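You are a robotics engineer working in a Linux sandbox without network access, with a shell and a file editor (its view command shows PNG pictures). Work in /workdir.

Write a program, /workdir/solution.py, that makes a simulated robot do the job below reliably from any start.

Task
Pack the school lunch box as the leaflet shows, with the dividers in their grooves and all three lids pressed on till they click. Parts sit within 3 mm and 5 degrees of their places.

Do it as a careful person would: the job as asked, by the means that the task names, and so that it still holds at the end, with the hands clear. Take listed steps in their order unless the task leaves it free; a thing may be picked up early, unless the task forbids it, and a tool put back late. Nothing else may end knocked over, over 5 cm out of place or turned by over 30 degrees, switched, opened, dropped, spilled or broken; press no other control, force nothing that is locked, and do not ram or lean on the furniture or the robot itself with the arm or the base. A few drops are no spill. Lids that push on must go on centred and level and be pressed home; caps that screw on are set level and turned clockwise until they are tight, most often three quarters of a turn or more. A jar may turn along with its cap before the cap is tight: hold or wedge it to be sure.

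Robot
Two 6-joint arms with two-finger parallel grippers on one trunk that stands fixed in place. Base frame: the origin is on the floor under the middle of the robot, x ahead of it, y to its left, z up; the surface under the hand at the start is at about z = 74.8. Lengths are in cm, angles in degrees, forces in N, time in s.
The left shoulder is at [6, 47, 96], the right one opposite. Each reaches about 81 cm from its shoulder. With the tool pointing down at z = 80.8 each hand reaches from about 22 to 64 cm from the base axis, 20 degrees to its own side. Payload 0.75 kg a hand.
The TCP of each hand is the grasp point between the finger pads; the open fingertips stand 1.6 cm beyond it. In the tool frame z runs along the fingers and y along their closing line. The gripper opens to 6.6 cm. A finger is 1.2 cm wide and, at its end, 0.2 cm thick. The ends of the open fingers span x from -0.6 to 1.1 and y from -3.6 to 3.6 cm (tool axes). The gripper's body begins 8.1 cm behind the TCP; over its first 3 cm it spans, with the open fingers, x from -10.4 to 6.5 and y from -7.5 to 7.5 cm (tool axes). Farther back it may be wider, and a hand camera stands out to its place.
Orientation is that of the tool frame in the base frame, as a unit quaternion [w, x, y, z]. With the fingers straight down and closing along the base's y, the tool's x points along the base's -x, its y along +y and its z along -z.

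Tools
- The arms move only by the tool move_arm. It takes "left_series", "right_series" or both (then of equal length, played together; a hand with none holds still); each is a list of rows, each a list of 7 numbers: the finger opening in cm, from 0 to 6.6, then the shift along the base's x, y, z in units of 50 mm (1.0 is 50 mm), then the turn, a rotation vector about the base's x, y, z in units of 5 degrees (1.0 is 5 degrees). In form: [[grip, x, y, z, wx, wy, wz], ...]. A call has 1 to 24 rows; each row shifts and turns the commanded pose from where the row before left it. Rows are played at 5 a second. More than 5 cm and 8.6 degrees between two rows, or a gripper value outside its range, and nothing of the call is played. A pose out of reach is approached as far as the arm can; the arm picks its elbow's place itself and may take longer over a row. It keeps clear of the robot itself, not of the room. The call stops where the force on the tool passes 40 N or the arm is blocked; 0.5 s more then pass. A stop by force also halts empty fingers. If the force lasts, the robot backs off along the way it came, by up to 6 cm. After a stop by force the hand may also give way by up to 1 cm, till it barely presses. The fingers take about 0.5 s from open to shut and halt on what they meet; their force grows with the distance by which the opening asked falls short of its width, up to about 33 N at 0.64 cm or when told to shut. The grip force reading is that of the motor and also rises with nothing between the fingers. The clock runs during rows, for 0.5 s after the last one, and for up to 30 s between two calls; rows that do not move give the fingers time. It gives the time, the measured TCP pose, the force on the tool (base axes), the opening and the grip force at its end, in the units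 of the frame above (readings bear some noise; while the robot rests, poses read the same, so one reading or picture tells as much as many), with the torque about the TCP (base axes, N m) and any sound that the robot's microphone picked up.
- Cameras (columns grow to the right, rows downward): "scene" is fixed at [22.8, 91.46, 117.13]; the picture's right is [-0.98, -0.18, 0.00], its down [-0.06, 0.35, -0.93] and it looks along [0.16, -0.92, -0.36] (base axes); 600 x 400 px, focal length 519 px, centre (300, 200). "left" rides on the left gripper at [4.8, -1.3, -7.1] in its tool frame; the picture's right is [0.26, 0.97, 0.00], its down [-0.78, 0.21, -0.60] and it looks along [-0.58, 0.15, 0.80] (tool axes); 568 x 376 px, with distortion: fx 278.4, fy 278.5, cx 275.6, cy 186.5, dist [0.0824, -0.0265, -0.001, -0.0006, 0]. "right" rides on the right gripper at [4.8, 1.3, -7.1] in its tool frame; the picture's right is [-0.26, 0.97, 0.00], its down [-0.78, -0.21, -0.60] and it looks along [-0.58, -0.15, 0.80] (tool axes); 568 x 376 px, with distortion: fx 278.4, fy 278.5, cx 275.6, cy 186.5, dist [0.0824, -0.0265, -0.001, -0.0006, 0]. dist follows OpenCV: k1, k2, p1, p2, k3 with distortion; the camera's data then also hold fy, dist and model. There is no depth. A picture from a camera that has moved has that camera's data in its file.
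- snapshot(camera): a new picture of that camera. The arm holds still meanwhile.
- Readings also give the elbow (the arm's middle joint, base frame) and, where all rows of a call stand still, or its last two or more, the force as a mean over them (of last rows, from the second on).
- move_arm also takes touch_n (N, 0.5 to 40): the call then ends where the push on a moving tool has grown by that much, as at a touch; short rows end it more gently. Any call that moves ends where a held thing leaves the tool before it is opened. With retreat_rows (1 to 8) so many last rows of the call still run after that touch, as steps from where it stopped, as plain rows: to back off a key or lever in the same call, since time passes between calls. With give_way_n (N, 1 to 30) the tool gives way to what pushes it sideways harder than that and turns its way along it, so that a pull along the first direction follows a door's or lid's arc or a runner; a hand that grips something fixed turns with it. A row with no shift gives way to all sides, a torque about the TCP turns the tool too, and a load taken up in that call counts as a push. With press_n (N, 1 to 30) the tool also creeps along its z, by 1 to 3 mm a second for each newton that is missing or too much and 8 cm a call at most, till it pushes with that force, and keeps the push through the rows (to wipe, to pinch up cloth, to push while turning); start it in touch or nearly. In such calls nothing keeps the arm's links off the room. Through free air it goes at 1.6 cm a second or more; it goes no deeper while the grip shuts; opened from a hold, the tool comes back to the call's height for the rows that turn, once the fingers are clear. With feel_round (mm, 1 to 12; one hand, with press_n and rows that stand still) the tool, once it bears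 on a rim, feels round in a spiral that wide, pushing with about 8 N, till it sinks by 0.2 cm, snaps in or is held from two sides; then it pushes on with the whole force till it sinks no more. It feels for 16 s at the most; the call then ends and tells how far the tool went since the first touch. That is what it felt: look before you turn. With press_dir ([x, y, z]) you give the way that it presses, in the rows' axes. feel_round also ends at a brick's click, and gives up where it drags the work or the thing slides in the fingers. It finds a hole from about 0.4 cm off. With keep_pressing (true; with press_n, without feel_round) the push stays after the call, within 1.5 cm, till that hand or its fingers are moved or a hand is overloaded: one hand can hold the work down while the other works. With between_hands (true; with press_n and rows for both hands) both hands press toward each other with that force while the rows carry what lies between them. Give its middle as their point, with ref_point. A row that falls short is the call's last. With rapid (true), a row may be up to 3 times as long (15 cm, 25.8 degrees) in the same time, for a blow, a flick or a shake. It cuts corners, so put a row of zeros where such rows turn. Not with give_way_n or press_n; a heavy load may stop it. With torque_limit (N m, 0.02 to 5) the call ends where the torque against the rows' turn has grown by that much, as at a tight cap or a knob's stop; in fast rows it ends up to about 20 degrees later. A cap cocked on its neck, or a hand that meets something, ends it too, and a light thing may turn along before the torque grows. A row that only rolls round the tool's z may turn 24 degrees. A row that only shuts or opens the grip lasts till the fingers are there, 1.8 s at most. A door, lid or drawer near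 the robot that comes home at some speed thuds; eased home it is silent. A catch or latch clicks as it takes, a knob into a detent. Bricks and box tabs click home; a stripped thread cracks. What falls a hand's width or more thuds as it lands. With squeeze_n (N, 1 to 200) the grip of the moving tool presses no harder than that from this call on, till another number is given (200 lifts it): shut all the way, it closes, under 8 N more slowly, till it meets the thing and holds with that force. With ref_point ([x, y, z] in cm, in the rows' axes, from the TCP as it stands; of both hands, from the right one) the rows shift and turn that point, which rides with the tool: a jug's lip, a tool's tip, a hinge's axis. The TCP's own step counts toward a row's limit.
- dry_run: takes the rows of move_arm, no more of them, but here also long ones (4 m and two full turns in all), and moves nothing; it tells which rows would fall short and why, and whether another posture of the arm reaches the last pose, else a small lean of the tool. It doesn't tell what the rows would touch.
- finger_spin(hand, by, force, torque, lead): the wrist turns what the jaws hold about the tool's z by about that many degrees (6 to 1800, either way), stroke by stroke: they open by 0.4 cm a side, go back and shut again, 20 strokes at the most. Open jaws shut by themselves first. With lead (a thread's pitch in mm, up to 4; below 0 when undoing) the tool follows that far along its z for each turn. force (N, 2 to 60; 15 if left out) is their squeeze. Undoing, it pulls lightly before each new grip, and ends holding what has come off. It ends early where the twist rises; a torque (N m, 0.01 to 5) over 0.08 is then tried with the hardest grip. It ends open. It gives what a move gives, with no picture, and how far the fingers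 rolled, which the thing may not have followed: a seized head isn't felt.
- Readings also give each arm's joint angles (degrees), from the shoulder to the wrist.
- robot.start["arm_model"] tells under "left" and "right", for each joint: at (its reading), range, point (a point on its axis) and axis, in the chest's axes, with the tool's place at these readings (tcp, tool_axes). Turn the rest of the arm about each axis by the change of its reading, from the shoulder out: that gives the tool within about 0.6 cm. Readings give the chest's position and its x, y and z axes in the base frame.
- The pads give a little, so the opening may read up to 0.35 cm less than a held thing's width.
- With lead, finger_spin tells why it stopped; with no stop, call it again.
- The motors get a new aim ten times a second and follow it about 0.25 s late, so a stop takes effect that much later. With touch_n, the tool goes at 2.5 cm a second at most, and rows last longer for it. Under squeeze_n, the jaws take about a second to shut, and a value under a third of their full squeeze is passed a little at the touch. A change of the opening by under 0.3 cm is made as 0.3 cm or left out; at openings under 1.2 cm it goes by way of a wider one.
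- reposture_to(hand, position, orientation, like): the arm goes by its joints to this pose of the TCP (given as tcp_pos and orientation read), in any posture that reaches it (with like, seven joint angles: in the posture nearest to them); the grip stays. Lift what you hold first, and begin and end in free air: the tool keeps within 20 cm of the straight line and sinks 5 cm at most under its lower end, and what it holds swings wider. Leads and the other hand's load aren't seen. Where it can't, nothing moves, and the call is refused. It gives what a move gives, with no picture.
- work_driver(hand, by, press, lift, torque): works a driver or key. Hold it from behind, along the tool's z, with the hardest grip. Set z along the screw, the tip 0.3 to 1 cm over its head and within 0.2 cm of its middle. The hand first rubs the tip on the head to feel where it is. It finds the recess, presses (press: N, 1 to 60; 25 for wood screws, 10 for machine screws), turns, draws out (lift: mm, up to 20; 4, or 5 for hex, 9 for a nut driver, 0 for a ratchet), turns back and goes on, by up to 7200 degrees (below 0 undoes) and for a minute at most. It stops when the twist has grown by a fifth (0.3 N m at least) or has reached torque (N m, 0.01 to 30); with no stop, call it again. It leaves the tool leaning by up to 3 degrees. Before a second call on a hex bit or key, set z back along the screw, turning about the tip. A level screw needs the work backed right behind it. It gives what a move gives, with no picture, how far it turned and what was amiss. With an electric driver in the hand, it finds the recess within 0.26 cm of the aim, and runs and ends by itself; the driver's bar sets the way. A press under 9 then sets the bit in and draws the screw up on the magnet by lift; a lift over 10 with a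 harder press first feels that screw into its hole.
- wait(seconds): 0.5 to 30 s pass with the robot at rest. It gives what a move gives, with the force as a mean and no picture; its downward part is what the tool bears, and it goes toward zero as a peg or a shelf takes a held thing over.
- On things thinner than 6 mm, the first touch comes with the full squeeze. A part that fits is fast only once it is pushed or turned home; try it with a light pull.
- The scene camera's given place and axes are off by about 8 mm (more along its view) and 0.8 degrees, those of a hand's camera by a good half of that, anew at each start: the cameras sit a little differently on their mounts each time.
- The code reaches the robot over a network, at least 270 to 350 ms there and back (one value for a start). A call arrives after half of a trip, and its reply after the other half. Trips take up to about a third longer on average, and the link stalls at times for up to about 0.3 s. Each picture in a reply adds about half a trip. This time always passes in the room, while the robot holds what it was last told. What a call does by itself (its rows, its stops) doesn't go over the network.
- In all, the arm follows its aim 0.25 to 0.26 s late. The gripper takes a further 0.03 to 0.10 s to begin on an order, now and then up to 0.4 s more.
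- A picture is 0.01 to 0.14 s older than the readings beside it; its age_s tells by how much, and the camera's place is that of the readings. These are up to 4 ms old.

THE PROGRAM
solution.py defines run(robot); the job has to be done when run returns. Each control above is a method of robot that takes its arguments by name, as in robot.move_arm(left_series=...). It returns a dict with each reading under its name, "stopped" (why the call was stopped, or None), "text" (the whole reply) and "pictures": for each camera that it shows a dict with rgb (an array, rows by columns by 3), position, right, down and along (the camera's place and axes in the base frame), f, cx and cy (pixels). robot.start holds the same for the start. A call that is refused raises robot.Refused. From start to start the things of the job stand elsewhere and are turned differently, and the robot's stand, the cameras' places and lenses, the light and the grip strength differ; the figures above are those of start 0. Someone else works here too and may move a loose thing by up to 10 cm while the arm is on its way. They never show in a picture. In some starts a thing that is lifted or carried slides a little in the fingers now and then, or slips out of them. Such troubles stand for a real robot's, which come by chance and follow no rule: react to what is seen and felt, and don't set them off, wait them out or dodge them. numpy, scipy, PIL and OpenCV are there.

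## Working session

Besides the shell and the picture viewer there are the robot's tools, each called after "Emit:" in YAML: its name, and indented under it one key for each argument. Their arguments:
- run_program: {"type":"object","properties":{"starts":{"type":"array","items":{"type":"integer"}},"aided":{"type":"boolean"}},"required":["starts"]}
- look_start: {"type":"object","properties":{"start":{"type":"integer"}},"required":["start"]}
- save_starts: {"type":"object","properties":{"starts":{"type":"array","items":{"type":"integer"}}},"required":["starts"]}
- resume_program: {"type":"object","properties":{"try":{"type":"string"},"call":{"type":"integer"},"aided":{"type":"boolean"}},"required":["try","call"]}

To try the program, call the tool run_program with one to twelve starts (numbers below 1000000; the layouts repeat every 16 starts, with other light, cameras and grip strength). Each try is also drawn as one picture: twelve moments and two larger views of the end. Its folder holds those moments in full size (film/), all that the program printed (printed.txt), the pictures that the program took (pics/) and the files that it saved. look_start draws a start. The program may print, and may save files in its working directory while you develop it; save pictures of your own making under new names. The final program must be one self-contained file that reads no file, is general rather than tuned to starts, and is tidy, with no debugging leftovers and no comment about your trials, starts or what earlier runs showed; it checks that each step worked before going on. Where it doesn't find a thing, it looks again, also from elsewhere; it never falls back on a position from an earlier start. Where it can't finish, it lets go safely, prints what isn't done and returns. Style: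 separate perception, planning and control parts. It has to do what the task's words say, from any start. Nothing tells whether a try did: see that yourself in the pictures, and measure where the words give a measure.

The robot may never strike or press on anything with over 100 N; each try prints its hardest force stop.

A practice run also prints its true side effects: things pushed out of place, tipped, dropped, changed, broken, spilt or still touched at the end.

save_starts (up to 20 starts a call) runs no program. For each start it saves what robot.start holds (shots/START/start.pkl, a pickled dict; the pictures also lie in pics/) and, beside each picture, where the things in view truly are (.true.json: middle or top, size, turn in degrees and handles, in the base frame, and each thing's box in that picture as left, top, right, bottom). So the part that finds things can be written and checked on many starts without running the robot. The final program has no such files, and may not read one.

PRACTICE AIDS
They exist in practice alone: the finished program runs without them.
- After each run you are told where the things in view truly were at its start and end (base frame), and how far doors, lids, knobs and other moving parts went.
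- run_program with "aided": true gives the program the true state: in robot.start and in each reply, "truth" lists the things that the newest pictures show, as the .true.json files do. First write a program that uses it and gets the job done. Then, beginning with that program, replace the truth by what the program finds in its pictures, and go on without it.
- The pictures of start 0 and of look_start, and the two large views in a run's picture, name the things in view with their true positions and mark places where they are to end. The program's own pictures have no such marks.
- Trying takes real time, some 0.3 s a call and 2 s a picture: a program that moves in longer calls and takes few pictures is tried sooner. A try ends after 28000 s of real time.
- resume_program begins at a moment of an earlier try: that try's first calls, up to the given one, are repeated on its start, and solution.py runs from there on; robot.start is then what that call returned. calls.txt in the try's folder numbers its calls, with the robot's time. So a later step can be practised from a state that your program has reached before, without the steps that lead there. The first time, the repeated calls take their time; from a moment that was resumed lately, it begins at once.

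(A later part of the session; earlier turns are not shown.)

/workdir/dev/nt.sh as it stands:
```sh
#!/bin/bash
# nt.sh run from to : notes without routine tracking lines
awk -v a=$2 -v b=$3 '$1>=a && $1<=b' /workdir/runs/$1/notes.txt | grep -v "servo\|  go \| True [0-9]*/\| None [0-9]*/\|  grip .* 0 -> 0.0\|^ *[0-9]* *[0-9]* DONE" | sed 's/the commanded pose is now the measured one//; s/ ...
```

```bash
cd /workdir; cat src/g_planning.py
```

```text
# =============================================================================
# Planning: grips, free room and viewpoints
# =============================================================================
REACH = 58.5  # from shoulder to wrist
EXTRA_MOVE = 5.0  # what one more move costs, as against reaching far or leaning the hand
NO_WAY_ON = 35.0  # what it costs if a thing that is set down can't go on to its goal from there
RISE = 7.0  # the arm has to reach this high over any grip, too


class Grip:
    """How a kind is taken: its width, the grip's height on it, and how far the fingertips reach past that.

    Only to be shifted, the thing may be gripped higher by what is to spare.
    Where there is no other way, the fingers may come at its sides askew by some angles."""

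    def __init__(self, width, height, depth, opening=OPEN, spots=((0, 0, 0),), squeeze=200, spare=0.0, askew=(0,)):
        self.width, self.height, self.depth, self.opening = width, height, depth, opening
        self.spots, self.squeeze, self.spare, self.askew = spots, squeeze, spare, askew
        self.release = width + (0.45 if width > 2 else 1.3)


GRIPS = {
    BOX: Grip(0.7, 4.0, 0.6, 3.0, [(7.8, y, 90) for y in (0, 1.8, -1.8, 5.4, -5.4, 8.8, -8.8)]
              + [(x, 10.8, 0) for x in (2, -2, 5.5, -5.5)]),
    LONG_DIVIDER: Grip(0.3, 3.1, 0.6, 2.4, [(x, 0, yaw) for x in (2.2, -2.2, 3.7, -3.7) for yaw in (0, 180)]),
    SHORT_DIVIDER: Grip(0.3, 3.1, 0.6, 2.4),
    FREEZER_BLOCK: Grip(5.4, 1.1, 0.45, 6.4, [(x, 0, 0) for x in (0, -1.5, -3)]),
    SANDWICH: Grip(5.2, 2.0, 0.7, squeeze=4, spare=1.1, askew=(0, 7, -7, 12, -12)),
    MUFFIN: Grip(5.4, 3.0, 0.6, squeeze=4, spare=1.0),
    SATSUMA: Grip(5.4, 1.95, 0.45, squeeze=6, spare=1.3),
    BOX_LID: Grip(1.5, 4.0, 0.5, 4.0),
    **dict.fromkeys((PURPLE_POT, YELLOW_POT), Grip(5.5, 4.2, 0.5, spare=0.5)),
    **dict.fromkeys((CLOSED_PURPLE_POT, CLOSED_YELLOW_POT), Grip(5.7, 5.1, 0.55, spare=0.4)),
    **dict.fromkeys((PURPLE_LID, YELLOW_LID), Grip(5.7, 0.85, 0.45))}


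class Goal:
    """Where a thing is to go: a pose on another thing, or in the room."""

    def __init__(self, base, local):
        self.base, self.local = base, local

    @property
    def pose(self):
        return self.base.pose @ self.local if self.base else self.local

    def turned(self, symmetry):
        return Goal(self.base, self.local @ symmetry)

    def nearest(self, thing):
        """The same goal, turned by that symmetry of a thing which lies nearest to its pose."""
        yaw, period = yaw_of(inverse(self.pose) @ thing.pose), thing.kind.period
        return self.turned(flat_pose(0, 0, 0, yaw - wrap(yaw, period) if period else yaw))

    def miss(self, thing):
        """How far a thing's middle is off sideways and in height, and by what angle it is turned and tilted."""
        local = inverse(self.nearest(thing).pose) @ thing.pose
        shift = local[:3, 3] + (local[:3, 2] - Z) * thing.kind.height / 2
        return np.linalg.norm(shift[:2]), abs(shift[2]), abs(yaw_of(local)), tilt_of(local)

    def ends(self, divider):
        """Where the top corners of a divider are, measured from their places."""
        corners = np.outer([1, -1], X) * divider.kind.wire[:, 0].max() + Z * divider.kind.height
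        return apply(inverse(self.nearest(divider).pose) @ divider.pose, corners) - corners

    def seats(self, thing):
        """Whether a thing sits in its grooves, its compartment or on its rim, if not yet exactly."""
        sideways, height, _, tilt = self.miss(thing)
        if thing.kind in DIVIDERS:
            return (np.abs(self.ends(thing)) < (0.6, 0.35, 0.35)).all()
        if thing.kind in LIDS:
            return sideways < 0.35 and height + 0.6 * thing.kind.radius * tilt * DEG < 0.6
        return sideways < 1.3 and height < 0.5 and tilt < 8


class Grasp:
    """A way to move a thing: the tool's pose on it, after turning the thing's frame by one of its symmetries."""

    def __init__(self, cost, side, hold, opening, first_turn, last_turn):
        self.cost, self.side, self.hold, self.opening = cost, side, hold, opening
        self.first_turn, self.last_turn = first_turn, last_turn

    def tool_on(self, thing):
        return thing.pose @ self.first_turn @ self.hold


def lean_cost(lean):
    return (lean / (25 if lean > 0 else 18)) ** 2


def reach_cost(reach):
    return np.where(reach < REACH, (np.maximum(reach - 50, 0) / 4) ** 2, np.inf)


def posture_cost(side, tool, rise=RISE):
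    """What it costs an arm to be at a pose and to rise from there: its reach, and how near its joints are to their stops."""
    joints, risen = joints_for(side, tool), shifted(tool, Z * rise)
    if not within_range(joints, 12):
        return np.inf
    above = joints_for(side, risen) if rise else joints
    if not within_range(above, 8) or np.abs(above - joints).max() > 50:
        return np.inf
    cramped = (max(joints[2] - 136, 0) / 6) ** 2 + (max(24 - joints[4], 0) / 6) ** 2
    return float(reach_cost(max(stretch(side, tool), stretch(side, risen)))) + 0.5 * (joints[5] / 120) ** 2 + cramped


def within_reach(side, tool):
    """Whether an arm can get to a pose at all, without the margins that a plan keeps."""
    return stretch(side, shifted(tool, Z * 4)) < REACH + 1.4 and within_range(joints_for(side, tool), 5)


@functools.lru_cache(maxsize=None)
def holds(kind):
    """The tool's poses on a kind, their costs, and the turns that leave the kind as it was."""
    grip, poses, costs = GRIPS[kind], [], []
    for (x, y, yaw), lean, askew in itertools.product(grip.spots, range(-25, 46, 5), grip.askew):
        rotation = turn(X * askew) @ leaning(yaw, lean)
        poses.append(pose((x, y, grip.height) - rotation @ (FINGERTIP - Z * grip.depth), rotation))
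        off_centre = (0.3 if kind is FREEZER_BLOCK else 0.05) * (y if yaw == 90 else x) ** 2
        costs.append(lean_cost(lean) + off_centre + abs(askew))
    turns = [flat_pose(0, 0, 0, yaw) for yaw in range(0, 360, kind.period or 15)]
    return np.array(poses), np.array(costs), np.array(turns)


def reach_costs(kind, side, poses):
    """A quick estimate that leaves out obstacles: the cost of each hold on a thing at each pose."""
    tools, _, turns = holds(kind)
    wrists = np.einsum("tij,hj->thi", turns, [np.r_[wrist_of(tool), 1] for tool in tools])
    arms = np.einsum("pij,thj->pthi", np.reshape(poses, (-1, 4, 4))[:, :3], wrists) - SHOULDERS[side]
    return reach_cost(np.linalg.norm(arms + Z * RISE, axis=-1).min(1) + 0.3)


def direct_costs(kind, start, goals):
    """A quick estimate of what it costs one hand to bring a thing from a pose to each of some others."""
    return np.min([holds(kind)[1] + reach_costs(kind, side, start) + reach_costs(kind, side, goals)
                   for side in SIDES], axis=(0, 2))


def handling_costs(kind, poses):
    """A quick estimate of what it costs the better hand to grip a thing at each of some poses."""
    return np.min([holds(kind)[1] + reach_costs(kind, side, poses) for side in SIDES], axis=(0, 2))


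def transfer_costs(kind, start, goals, handover=4.0):
    """Like direct_costs, but a thing that stands by itself may be set down on the way for the other hand."""
    relayed = EXTRA_MOVE + handover + min(handling_costs(kind, start)[0], 10) + handling_costs(kind, goals)
    return np.minimum(direct_costs(kind, start, goals), np.inf if kind in DIVIDERS else relayed)


def gripper(opening):
    return fingers(opening) + PALM


def chair_back(mat, sign):
    """The room that a chair may take which is pushed in at the table's end beyond a mat."""
    inner = MAT_HALF[1] + 6
    corners = [(x, sign * y, z) for x in (-8, 60) for y, z in [(inner, 0), (inner + 7, 27), (60, 27), (60, 0)]]
    return Solid(apply(mat.pose, corners))


class Obstacles:
    """The table, the things on it, and whatever stands behind and beside them."""
    PALM_WIRE = np.vstack([solid.wire(3.0) for solid in PALM])

    def __init__(self, scene, without=()):
        things = [thing for thing in scene.known() + scene.mats
                  if thing.sightings and thing not in without and not scene.holder(thing)]
        self.points = np.vstack([apply(thing.pose, thing.kind.wire) for thing in things] + [np.zeros((0, 3))])
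        self.solids = [(inverse(thing.pose), solid) for thing in things for solid in thing.kind.body]
        self.far_edge = scene.far_edge
        self.chairs = [chair_back(mat, sign) for mat, sign in zip(scene.mats, (1, -1)) if mat.sightings]

    def clearance(self, tool, opening, enough=1.0):
        """The least room round the gripper, up to what is enough."""
        solids = gripper(opening)
        corners = apply(tool, np.vstack([solid.corners for solid in solids]))
        heights = corners[:, 2] - TABLE
        room = min(enough, heights.min(), (self.far_edge + 2 + heights / 2 - corners[:, 0]).min())
        for chair in self.chairs:
            room = min(room, chair.distance(np.r_[corners, apply(tool, self.PALM_WIRE)]).min() - 1.2)
        points = apply(inverse(tool), self.points)
        points = points[(np.abs(points[:, :2]) < (13, 9)).all(1) & (points[:, 2] < 3)]
        pairs = [(solid, points) for solid in solids]
        pairs += [(solid, apply(to_thing, corners[heights < 10])) for to_thing, solid in self.solids]
        for solid, points in pairs:
            near = points[((points - solid.middle) ** 2).sum(1) < (solid.radius + enough) ** 2]
            if len(near):
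                room = min(room, solid.distance(near).min())
        return room

    def drop(self, tool, opening):
        """How far above a pose the fingers have to stay to be clear."""
        height = 0.0
        while height < 6:
            room = self.clearance(shifted(tool, Z * height), opening, 0.2)
            if room > 0.04:
                return height
            height += max(0.1, -room)
        return np.inf


def cheapest(costs, extra, limit):
    """The least sum of a listed cost and a further one that is slow to reckon, and its index."""
    best = (limit, None)
    for index in np.argsort(costs):
        if costs[index] >= best[0]:
            break
        best = min(best, (costs[index] + extra(index), index), key=lambda entry: entry[0])
    return best if best[1] is not None else (np.inf, None)


def room_cost(room):
    return ((0.8 - min(room, 0.8)) / 0.3) ** 2 if room > 0.05 else np.inf


def fall_cost(height):
    return 3 * height if height < 3.3 else np.inf


def plan_grasp(scene, thing, start, goal, without=()):
    """The cheapest grasp that takes a thing from one pose to another, or None."""
    grip, (tools, costs, turns) = GRIPS[thing.kind], holds(thing.kind)
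    obstacles = Obstacles(scene, [thing, *without])
    best = Grasp(np.inf, None, None, None, None, None)
    for side in scene.free_sides():
        bounds = costs + reach_costs(thing.kind, side, [start, goal]).sum(0)
        for index in np.argsort(bounds):
            if bounds[index] >= best.cost:
                break
            firsts, lasts = start @ turns @ tools[index], goal @ turns @ tools[index]
            first, first_turn = cheapest([posture_cost(side, tool) for tool in firsts], lambda k: room_cost(
                obstacles.clearance(firsts[k], grip.opening) + 0.4 * (grip.height < 1.5)), best.cost - costs[index])
            if first_turn is None:
                continue
            last, last_turn = cheapest([posture_cost(side, tool) for tool in lasts], lambda k: fall_cost(
                obstacles.drop(lasts[k], grip.release)), best.cost - costs[index] - first)
            if costs[index] + first + last < best.cost:
                best = Grasp(costs[index] + first + last, side, tools[index], grip.opening,
                             turns[first_turn], turns[last_turn])
    return best if best.side else None


def plan_shift(scene, thing, goal):
    """The cheapest grasp, as high on a thing as the walls round it demand, that shifts it a little; or None."""
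    grip, (tools, costs, turns) = GRIPS[thing.kind], holds(thing.kind)
    obstacles = Obstacles(scene, [thing])
    grasps = [Grasp(cost + posture_cost(side, thing.pose @ turned @ tool) + tightness, side, tool,
                    min(grip.width + play, OPEN), turned, turned)
              for side in scene.free_sides() for tool, cost in zip(tools, costs) for turned in turns
              for play, tightness in ((0.9, 0), (0.55, 2), (0.25, 6))]

    def height(grasp):
        return max(obstacles.drop(grasp.tool_on(thing), grasp.opening),
                   obstacles.drop(goal @ grasp.last_turn @ grasp.hold, min(grip.release, grasp.opening)))

    _, index = cheapest([grasp.cost for grasp in grasps], lambda k: np.interp(
        height(grasps[k]), [0, grip.spare + 0.01], [0, 3], right=np.inf), np.inf)
    if index is None:
        return None
    grasps[index].hold = shifted(grasps[index].hold, Z * height(grasps[index]))
    return grasps[index]


def plan_drag(scene, goal):
    """The cheapest pinch on a wall by which to drag the box along its cleared lane to a goal, or None."""
    tools, costs, turns = holds(BOX)
    box, opening = scene.box, GRIPS[BOX].opening
    cleared = [box] + in_the_way(scene, lane(box, goal))
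    before, after = Obstacles(scene, cleared), Obstacles(scene, cleared + scene.packed())
    grasps = [Grasp(cost + posture_cost(side, box.pose @ turned @ tool) + posture_cost(side, goal @ turned @ tool),
                    side, tool, opening, turned, turned)
              for side in scene.free_sides() for tool, cost in zip(tools, costs) for turned in turns]
    _, index = cheapest([grasp.cost for grasp in grasps], lambda k: room_cost(min(
        before.clearance(grasps[k].tool_on(box), opening),
        after.clearance(goal @ grasps[k].first_turn @ grasps[k].hold, opening))), np.inf)
    return None if index is None else grasps[index]


def plan_touch(scene, point, without):
    """The side and pose in which shut fingers best press down on a point, or None."""
    obstacles, options = Obstacles(scene, without), []
    for side, yaw, lean in itertools.product(scene.free_sides(), range(0, 360, 15), range(0, 46, 5)):
        rotation = leaning(yaw, lean)
        options.append((side, pose(point - rotation @ (FINGERTIP + 0.5 * X * min(lean / 5, 1)), rotation), lean))
    _, index = cheapest([posture_cost(side, tool) + lean_cost(lean) for side, tool, lean in options],
                        lambda k: room_cost(obstacles.clearance(options[k][1], 0) + 0.5), np.inf)
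    return None if index is None else options[index][:2]


class FloorPlan:
    """A map of how far each spot is from the edges of the table and of the mats, and from other things."""
    CELL, CORNER, SHAPE = 0.25, np.array([0.0, -90.0]), (400, 720)

    def __init__(self, scene, footprints=(), with_edges=True):
        free = np.zeros(self.SHAPE, np.uint8)
        mats = [apply(mat.pose, MAT.foot) for mat in scene.mats]
        sideways = np.vstack(mats)[:, 1]
        low, high = self.cells([(scene.near_edge, sideways.min()), (scene.far_edge, sideways.max())])
        free[low[0]:high[0], low[1]:high[1]] = 1
        cv2.polylines(free, [self.hull(points) for points in mats], True, 0)
        free |= not with_edges
        for points in footprints:
            cv2.fillConvexPoly(free, self.hull(points), 0)
        self.room = cv2.distanceTransform(free, cv2.DIST_L2, 5) * self.CELL

    def cells(self, points):
        cells = np.round((np.asarray(points)[..., :2] - self.CORNER) / self.CELL).astype(np.int32)
        return np.clip(cells, 0, np.array(self.SHAPE, np.int32) - 1)

    def hull(self, points):
        return cv2.convexHull(np.ascontiguousarray(self.cells(points)[:, ::-1]))

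    def margins(self, kind, poses):
        """The least room round a kind at each of some poses."""
        rim = kind.wire[np.unique(np.round(kind.wire[:, :2] / 0.7), axis=0, return_index=True)[1]]
        cells = self.cells(np.einsum("pij,nj->pni", poses[:, :2, :3], rim) + poses[:, None, :2, 3])
        return self.room[cells[..., 0], cells[..., 1]].min(1)


def footprint(kind, *poses, margin=0.0):
    """Points whose hull covers a thing on its way over some poses."""
    points = np.vstack([apply(at, kind.wire) for at in poses])
    points = cv2.convexHull(points[:, :2].astype(np.float32))[:, 0]
    return (points[:, None] + ring(margin, 0, 8)[:, :2]).reshape(-1, 2)


def overlap(first, second):
    hulls = [cv2.convexHull(points.astype(np.float32)) for points in (first, second)]
    return cv2.intersectConvexConvex(*hulls)[0] > 0


def in_the_way(scene, area):
    """The things outside the box that stand in an area."""
    return [thing for thing in scene.parts if thing.sightings and not thing.parent
            and thing.kind not in DIVIDERS + (BOX_LID,) and overlap(footprint(thing.kind, thing.pose), area)]


def lane(box, goal):
    """The area that the box needs on its way to a goal, with room for a finger."""
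    return footprint(BOX, box.pose, goal, margin=1.2)


def table_spots(scene):
    return np.array(list(itertools.product(np.arange(scene.near_edge + 3, scene.far_edge - 3), np.arange(-60, 60))))


def handover_costs(scene, stations):
    """For each pose of the box, what it costs both hands to reach the best spot that it leaves free."""
    floor, spots = FloorPlan(scene), table_spots(scene)
    spots = spots[floor.room[tuple(floor.cells(spots).T)] > 3.5]
    places = np.c_[spots, scene.ground(SANDWICH, spots)]
    poses, costs = np.array([pose(place) for place in places]), holds(SATSUMA)[1]
    costs = sum((np.where(costs > 1.5, np.inf, costs) + reach_costs(SATSUMA, side, poses)).min(1) for side in SIDES)
    free = [(np.abs(apply(inverse(station), places)[:, :2]) > (12.8, 15.8)).any(1) for station in stations]
    return np.minimum(np.where(free, costs, np.inf).min(1), NO_WAY_ON)


def plan_station(scene, tasks, shunned):
    """Where the box best stands for the tasks to come: (kind, its poses now, its place in the box)."""
    box, yaw = scene.box, np.mean([yaw_of(mat.pose) for mat in scene.mats])
    places = itertools.product(np.arange(scene.near_edge + 9, scene.near_edge + 22), box.place[1] + np.arange(-16, 17))
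    poses = np.array([flat_pose(x, y, TABLE, yaw) for x, y in places])
    poses = np.r_[[box.pose], poses[FloorPlan(scene).margins(BOX, poses) > 0.7]]
    costs, handover = np.r_[0, np.full(len(poses) - 1, EXTRA_MOVE)], handover_costs(scene, poses)
    for kind, starts, local in tasks:
        costs += np.minimum(np.min([transfer_costs(kind, start, poses @ local, handover) for start in starts], 0), 100)
    for at in shunned:
        costs += 100 * (np.linalg.norm(poses[:, :3, 3] - at[:3, 3], axis=1) < 3)

    def effort(index):
        if index and plan_drag(scene, poses[index]) is None:
            return np.inf
        return EXTRA_MOVE * len(in_the_way(scene, lane(box, poses[index]))) if index else 0

    return poses[cheapest(costs, effort, np.inf)[1]]


def plan_rest(scene, thing, goal, keep_free, without=(), gone=()):
    """The best free spot on a thing's way to a goal: the cost of both legs, the spot and the first grasp.

    Some things may be left out of account altogether, and others as gone by the second leg."""
    kind, spots = thing.kind, table_spots(scene)
    turns = [flat_pose(0, 0, 0, yaw) for yaw in (range(-90, 90, 15) if kind.period else [0])]
    others = [footprint(other.kind, other.pose) for other in scene.known() if other not in [thing, *without]]
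    floor = FloorPlan(scene, keep_free + others)
    spots = spots[floor.room[tuple(floor.cells(spots).T)] > GRIPS[kind].width / 2]
    poses = np.array([shifted(turned, place) for place in np.c_[spots, scene.ground(kind, spots)] for turned in turns])
    poses = poses[floor.margins(kind, poses) > 0.8] if len(poses) else poses
    best = (np.inf, None, None)
    if not len(poses):
        return best
    crowding = np.maximum(3.5 - FloorPlan(scene, others, False).margins(kind, poses), 0) ** 2 / 2
    costs = direct_costs(kind, thing.pose, poses) + np.minimum(direct_costs(kind, goal, poses), NO_WAY_ON) + crowding
    costs += 0.03 * np.linalg.norm(poses[:, :3, 3] - thing.place, axis=1)
    for _ in range(20):
        index = np.argmin(costs)
        if costs[index] >= best[0]:
            break
        first = plan_grasp(scene, thing, thing.pose, poses[index], without=without)
        if first:
            second = plan_grasp(scene, thing, poses[index], goal, without=[*without, *gone])
            cost = first.cost + min(second.cost if second else np.inf, NO_WAY_ON) + crowding[index]
            best = min(best, (cost, poses[index], first), key=lambda plan: plan[0])
        alike = np.abs(wrap(np.arctan2(poses[:, 1, 0], poses[:, 0, 0]) / DEG - yaw_of(poses[index]), 180)) < 40
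        costs[alike & (np.linalg.norm(poses[:, :3, 3] - poses[index, :3, 3], axis=1) < 2.5)] = np.inf
    return best


def plan_draw(thing):
    """The point on a flat thing's top by which to draw it toward the nearer arm, and how far."""
    toward = min(((shoulder - thing.place) * [1, 1, 0] for shoulder in SHOULDERS.values()), key=np.linalg.norm)
    toward /= np.linalg.norm(toward)
    along = np.sign(thing.pose[:3, 0] @ toward) * 0.65 * thing.kind.wire[:, 0].max()
    return np.array([along, 0, thing.kind.height]), 8 * toward


def skeleton(side, tool):
    """Points along an arm from its elbow to its fingers."""
    _, points, _ = chain(side, joints_for(side, tool))
    return np.vstack([np.linspace(points[2], points[3], 8), np.linspace(points[3], tool[:3, 3] - 8 * tool[:3, 2], 4)])


def arms_apart(side, tool, other_side, other):
    """Whether two arms keep well clear of each other."""
    bones = np.linalg.norm(skeleton(side, tool)[:, None] - skeleton(other_side, other), axis=-1).min()
    if bones < 13 or bones > 32:
        return bones > 32
    solids = gripper(OPEN)
    corners = np.vstack([solid.corners for solid in solids])
    return all(solid.distance(apply(inverse(a) @ b, corners)).min() > 4
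               for a, b in ((tool, other), (other, tool)) for solid in solids)


def viewpoint(hand, target, distance, swing, lean, row=130):
    """The tool's pose from which its camera shows a target in a row of the picture, between the fingers."""
    toward = target - SHOULDERS[hand.side]
    rotation = leaning(np.arctan2(toward[1], toward[0]) / DEG + swing * (1 if hand.side == "left" else -1), lean)
    ray = np.array([0, (row - 186) / 278, 1])
    return pose(target - rotation @ apply(hand.camera.local, ray / np.linalg.norm(ray) * distance), rotation)


def plan_views(scene, middle, near=None):
    """One side, tool pose and target after another, to see all the table round a middle from several places.

    What lies near a given place counts for more, and so do things that have seldom been seen."""
    cells = middle + np.array(list(itertools.product(range(-20, 14, 3), range(-48, 49, 3), [2])))
    targets = middle + np.array(list(itertools.product(range(-18, 10, 9), range(-45, 46, 9), [2])))
    options, cameras, costs, sights = [], [], [], []
    for hand, target, swing, lean in itertools.product(scene.hands.values(), targets, range(-120, 121, 30), (-10, 5, 20)):
        tool = viewpoint(hand, target, 33, swing, lean, 160)
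        camera = tool @ hand.camera.local
        if abs(camera[1, 3] - middle[1]) < 50 and posture_cost(hand.side, tool, 0) < 4:
            ahead = apply(inverse(camera), cells)
            distances, rays = np.linalg.norm(ahead, axis=1), ahead / np.maximum(ahead[:, 2:], 1)
            shown = (np.abs(rays[:, :2]) < (0.85, 0.55)).all(1) & (ahead[:, 2] > 5)
            shown &= ~hidden(rays, np.inf, [(hand.camera.local, fingers(OPEN))])
            sights.append(shown * np.minimum((camera[2, 3] - TABLE) * 40 / distances ** 2, 1) ** 2)
            options.append((hand.side, tool, target))
            cameras.append(camera[:3, 3])
            costs.append(0.03 * posture_cost(hand.side, tool, 0) + (swing / 300) ** 2 + 0.5 * bool(hand.held))
    sights, worth, wants = np.array(sights), 1 - np.array(costs), np.ones(len(cells))

    def close_to(place, width):
        return np.exp(-((cells - place)[:, :2] ** 2).sum(1) / (2 * width ** 2))

    if near is not None:
        wants += 40 * close_to(near, 8)
    for _ in range(28):
        doubts = sum(close_to(thing.place, 3) for thing in scene.known() if thing.sightings < 3)
        best = np.argmax(sights @ (wants + doubts) * worth)
        yield options[best]
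        wants *= 1 - 0.65 * sights[best]
        worth = worth * np.interp(np.linalg.norm(cameras - cameras[best], axis=1), [3, 12], [0, 1])


def plan_post(scene, hand, worker, targets):
    """The pose from which an idle hand best watches the other one work at some points, or None."""
    target, best = targets.mean(0), (np.inf, None)
    busy = [shifted(worker.tool.pose, Z * rise) for rise in (-5, 0, RISE)]
    obstacles = Obstacles(scene)
    for distance, swing, lean in itertools.product(range(24, 41, 4), range(-75, 76, 25), (0, 12, 24, 36)):
        tool = viewpoint(hand, target, distance, swing, lean)
        cost = distance / 6 + posture_cost(hand.side, tool, 0) / 2 + ((lean - 24) / 20) ** 2
        if cost >= best[0] or tool[2, 3] < TABLE + 12 or obstacles.clearance(tool, OPEN, 2) < 2:
            continue
        camera = tool @ hand.camera.local
        ahead = apply(inverse(camera), targets)
        cost += 6 * hidden(ahead / ahead[:, 2:], ahead[:, 2] - 0.3,
                           [(inverse(busy[1]) @ camera, gripper(worker.opening))]).mean()
        if cost < best[0] and all(arms_apart(hand.side, tool, worker.side, other) for other in busy):
            best = (cost, tool)
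    return best[1]
```

```bash
cd /workdir; bash dev/nt.sh 017_start44 20 60 200
```

```text
 27 165 found 25 []
 27 165 move_to sandwich P[70.5 21. 74.8] <left c27.3 at[-0.23 -0.2 ] y-4 l39 t180,0>
 27 165 take sandwich <left c27.3 at[-0.23 -0.2 ] y-4 l39 t180,0>
 33 185 #26 l sandwich False 9/93 v0.60 
 33 185 !! take Trouble("the sandwich isn't where it should be")
 33 185 !! move_to Trouble("the sandwich isn't where it should be")
 33 185 PRINT Going on after a mishap: the sandwich isn't where it should be.
 33 185 drag P[46.5 13.14 74.8 ]
 39 202 grip left 0 -> 0.65 32.2
 40 207 REPLY heard: thud, thud
 46 224 INSPECT lunch box true [56.2, 8.8] 0 est [46.55 13.16] 0.6
 46 224 take long divider <left c0.6 at[-1.75 0. ] y0 l-0 t0,0>
 48 230 #31 adopt long divider m0.95 [44.68 44.08 76. ] y-89 t0 [44.7, 43.8, 78.0]
 53 243 grip left 0 -> 0.18 32.3
 54 246 slot_in left goal[0. 3.6 0.33] 0
```

```bash
cd /workdir; sed -n 1,60p runs/017_start44/notes.txt | cut -c1-200; cat dev/b3.py dev/b6.py; ls runs/017_start44
```

```text
   3    11   #0 adopt lunch box m1.01 [56.66  7.58 74.8 ] y-1 t0 [56.2, 8.8, 77.1]
   3    11 calibrate left
   7    25  fingers True [-0.22 -0.39 -0.17 -0.17  0.06 -0.03]
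   8    31 offsets [ 0.39 -0.1   0.08 -0.03 -0.49 -3.5 ] true [56.2, 8.8] 0 est [56.94  9.05] 1.1
   8    31 calibrate right
  12    46  fingers True [ 0.27 -0.32 -0.9  -0.1  -0.41 -0.11]
  13    49 offsets [ 0.66  0.12 -0.23 -1.06 -2.67 -1.6 ] true [56.2, 8.8] 0 est [56.91  9.06] 1.0
  19    74 mat [56.5 39. ] 0 1.41
  19    74 mat [ 57.5 -21. ] 0 1.09
  19    74 mats True edges 37.5 75.0 [[56.2, 38.8, 76.0], [56.2, -21.2, 75.4]]
  27   165 found 25 []
  27   165 move_to sandwich P[70.5 21.  74.8] <left c27.3 at[-0.23 -0.2 ] y-4 l39 t180,0>
  27   165  take sandwich <left c27.3 at[-0.23 -0.2 ] y-4 l39 t180,0>
  33   185     #26 l sandwich False 9/93 v0.60 
  33   185  !! take Trouble("the sandwich isn't where it should be")
  33   185 !! move_to Trouble("the sandwich isn't where it should be")
  33   185 PRINT Going on after a mishap: the sandwich isn't where it should be.
  33   185 drag P[46.5  13.14 74.8 ]
  39   202    grip left 0 -> 0.65 32.2
  40   207  REPLY heard: thud, thud
  42   211    go left err [-0.12  0.12 -0.32] [-0.7, -0.9, -0.7]
  46   224  INSPECT lunch box true [56.2, 8.8] 0 est [46.55 13.16] 0.6
  46   224 take long divider <left c0.6 at[-1.75  0.  ] y0 l-0 t0,0>
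  48   230    #31 adopt long divider m0.95 [44.68 44.08 76.  ] y-89 t0 [44.7, 43.8, 78.0]
  53   243    grip left 0 -> 0.18 32.3
  54   246    #33 l long divider True 74/74 v0.52 true [-11.5  35.    3.2] foot 1.2 y0 t0 est [-1.61 31.09  5.19] y-89.7 t0.2
  54   246 slot_in left goal[0.   3.6  0.33] 0
  57   257    #34 l long divider True 76/76 v0.53 true [-11.5  35.    3.2] foot 1.2 y0 t0 est [-0.1   3.51 10.81] y-0.1 t6.3
  57   257    #35 r long divider True 63/65 v1.20 true [-11.5  35.    3.2] foot 1.2 y0 t0 est [-0.1   3.52 10.67] y0.3 t9.0
  58   261    #36 l long divider True 76/76 v0.54 true [-11.5  35.    3.2] foot 1.2 y0 t0 est [0.14 3.52 8.02] y0.1 t5.1
  58   261    #37 r long divider True 63/63 v1.19 true [-11.5  35.    3.2] foot 1.2 y0 t0 est [0.11 3.52 8.  ] y0.1 t5.4
  58   261    servo [ 0.03 -0.08  0.12  0.    0.41  0.12]
  61   272    #38 l long divider True 76/76 v0.55 true [-11.5  35.    3.2] foot 1.2 y0 t0 est [-0.06  3.64  5.09] y-0.2 t0.9
  61   272    #39 r long divider True 52/52 v0.99 true [-11.5  35.    3.2] foot 1.2 y0 t0 est [-0.06  3.63  5.08] y-0.2 t0.7
  61   272    ends [-0.03 -0.    2.62 -0.03  0.04  2.78] true [-11.5  35.    3.2] foot 1.2 y0 t0 est [-0.06  3.63  5.08] y-0.2 t0.7
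  62   277  LETGO long divider fall 0.00 true [-7.2 35.   3.2] foot 1.2 y0 t0 est [0.1  3.58 2.62] y-0.2 t0.7
  69   295 INSPECT long divider true [-7.2 35.   3.2] foot 1.2 y0 t0 est [0.09 3.58 2.49] y-0.0 t0.2
  69   295 DONE long divider true [-11.5  35.    3.2] foot 1.2 y0 t0 est [0.   3.6  2.38] y-0.0 t0.0
  69   295 take long divider <left c1.3 at[2.02 0.  ] y180 l15 t0,0>
  71   303    #43 adopt long divider m1.04 [48.99 44.27 76.  ] y-89 t0 [49.0, 43.8, 78.0]
  75   313    grip left 0 -> 0.18 32.2
  76   316    #45 l long divider True 82/82 v0.59 true [-7.2 35.   3.2] foot 1.2 y0 t0 est [ 2.45 31.07  5.09] y-89.6 t0.2
  76   316 slot_in left goal[ 0.   -3.6   0.33] 0
  80   333    #46 l long divider True 83/83 v0.60 true [-7.2 35.   3.2] foot 1.2 y0 t0 est [ 0.1  -3.57 10.73] y-179.7 t4.9
  80   333    #47 r long divider True 64/77 v1.10 true [-7.2 35.   3.2] foot 1.2 y0 t0 est [ 0.   -3.55 10.78] y-179.7 t4.9
  81   337    #48 l long divider True 85/85 v0.60 true [-7.2 35.   3.2] foot 1.2 y0 t0 est [ 0.2  -3.53  7.82] y-179.7 t5.1
  81   337    #49 r long divider True 78/81 v1.21 true [-7.2 35.   3.2] foot 1.2 y0 t0 est [ 0.12 -3.54  7.87] y-179.7 t5.2
  81   337    servo [-0.06 -0.08 -0.01 -0.42 -0.17  0.34]
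  84   348    #50 l long divider True 87/87 v0.62 true [-7.2 35.   3.2] foot 1.2 y0 t0 est [ 0.15 -3.72  5.16] y179.7 t0.2
  84   348    #51 r long divider True 70/73 v1.11 true [-7.2 35.   3.2] foot 1.2 y0 t0 est [-0.02 -3.71  5.2 ] y179.8 t0.3
  84   348    ends [0.03 0.08 2.78 0.03 0.13 2.86] true [-7.2 35.   3.2] foot 1.2 y0 t0 est [-0.02 -3.71  5.2 ] y179.8 t0.3
  85   352  LETGO long divider fall 0.00 true [-7.2 35.   3.2] foot 1.2 y0 t0 est [ 0.13 -3.75  2.57] y179.8 t0.5
  92   372 INSPECT long divider true [-7.2 35.   3.2] foot 1.2 y0 t0 est [ 0.11 -3.68  2.5 ] y179.7 t0.5
  92   372 DONE long divider true [-7.2 35.   3.2] foot 1.2 y0 t0 est [-0.   -3.6   2.38] y180.0 t0.0
  92   372 take short divider <left c0.3 at[0.45 0.  ] y0 l-0 t180,180>
  98   389    grip left 0 -> 0.18 32.1
  99   391    #57 l short divider True 62/62 v0.54 true [-11.8  20.8   3.2] foot 1.2 y0 t0 est [-2.24 16.97  5.04] y-90.3 t0.5
  99   391 slot_in left goal[0.   7.12 0.33] 0
 102   400    #58 l short divider True 62/62 v0.54 true [-7.5 20.8  3.2] foot 1.2 y0 t0 est [-0.07  7.63 10.61] y-89.8 t11.2
 102   400    #59 r short divider True 32/32 v0.82 true [-7.5 20.8  3.2] foot 1.2 y0 t0 est [-0.09  7.65 10.67] y-89.8 t11.3
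exec(open('/workdir/dev/u1.py').read())
L=load(sys.argv[1]); ims=[]
for i in map(int,sys.argv[2:]):
    s=L[i]; ims.append(label(gam(s['c']['rgb'],.75),i))
sheet(ims,2,'a',1.6 if len(ims)<5 else 1)
exec(open('/workdir/dev/u1.py').read())
ims=[]
L=load(sys.argv[1])
for i in map(int,sys.argv[2:]):
    s=L[i]; p=Picture(s['c']); k=1.6
    im=cv2.resize(gam(p.rgb,.75),None,fx=k,fy=k,interpolation=cv2.INTER_CUBIC)
    for idx in range(len(s['things'])):
        n,P,sg=s['things'][idx]
        if not sg or np.linalg.norm(P[:2,3]-s['things'][0][1][:2,3])>12: continue
        _,parts=parts_of(s,idx)
        for c,Q,x,nn in parts:
            e=find_edges(p,c,x,nn,3)
            for a,b in zip(x,e):
                cv2.circle(im,tuple(np.round(((a+.5)*k-.5)*8).astype(int).tolist()),12,(0,255,0) if abs(b)<1 else (255,255,0) if abs(b)<2 else (255,0,0),-1,cv2.LINE_AA,3)
    ims.append(label(im,i))
sheet(ims,2,'a')
calls.txt
film
film.png
log.pkl
moves.pkl
notes.txt
pics
printed.txt
solution.py
```

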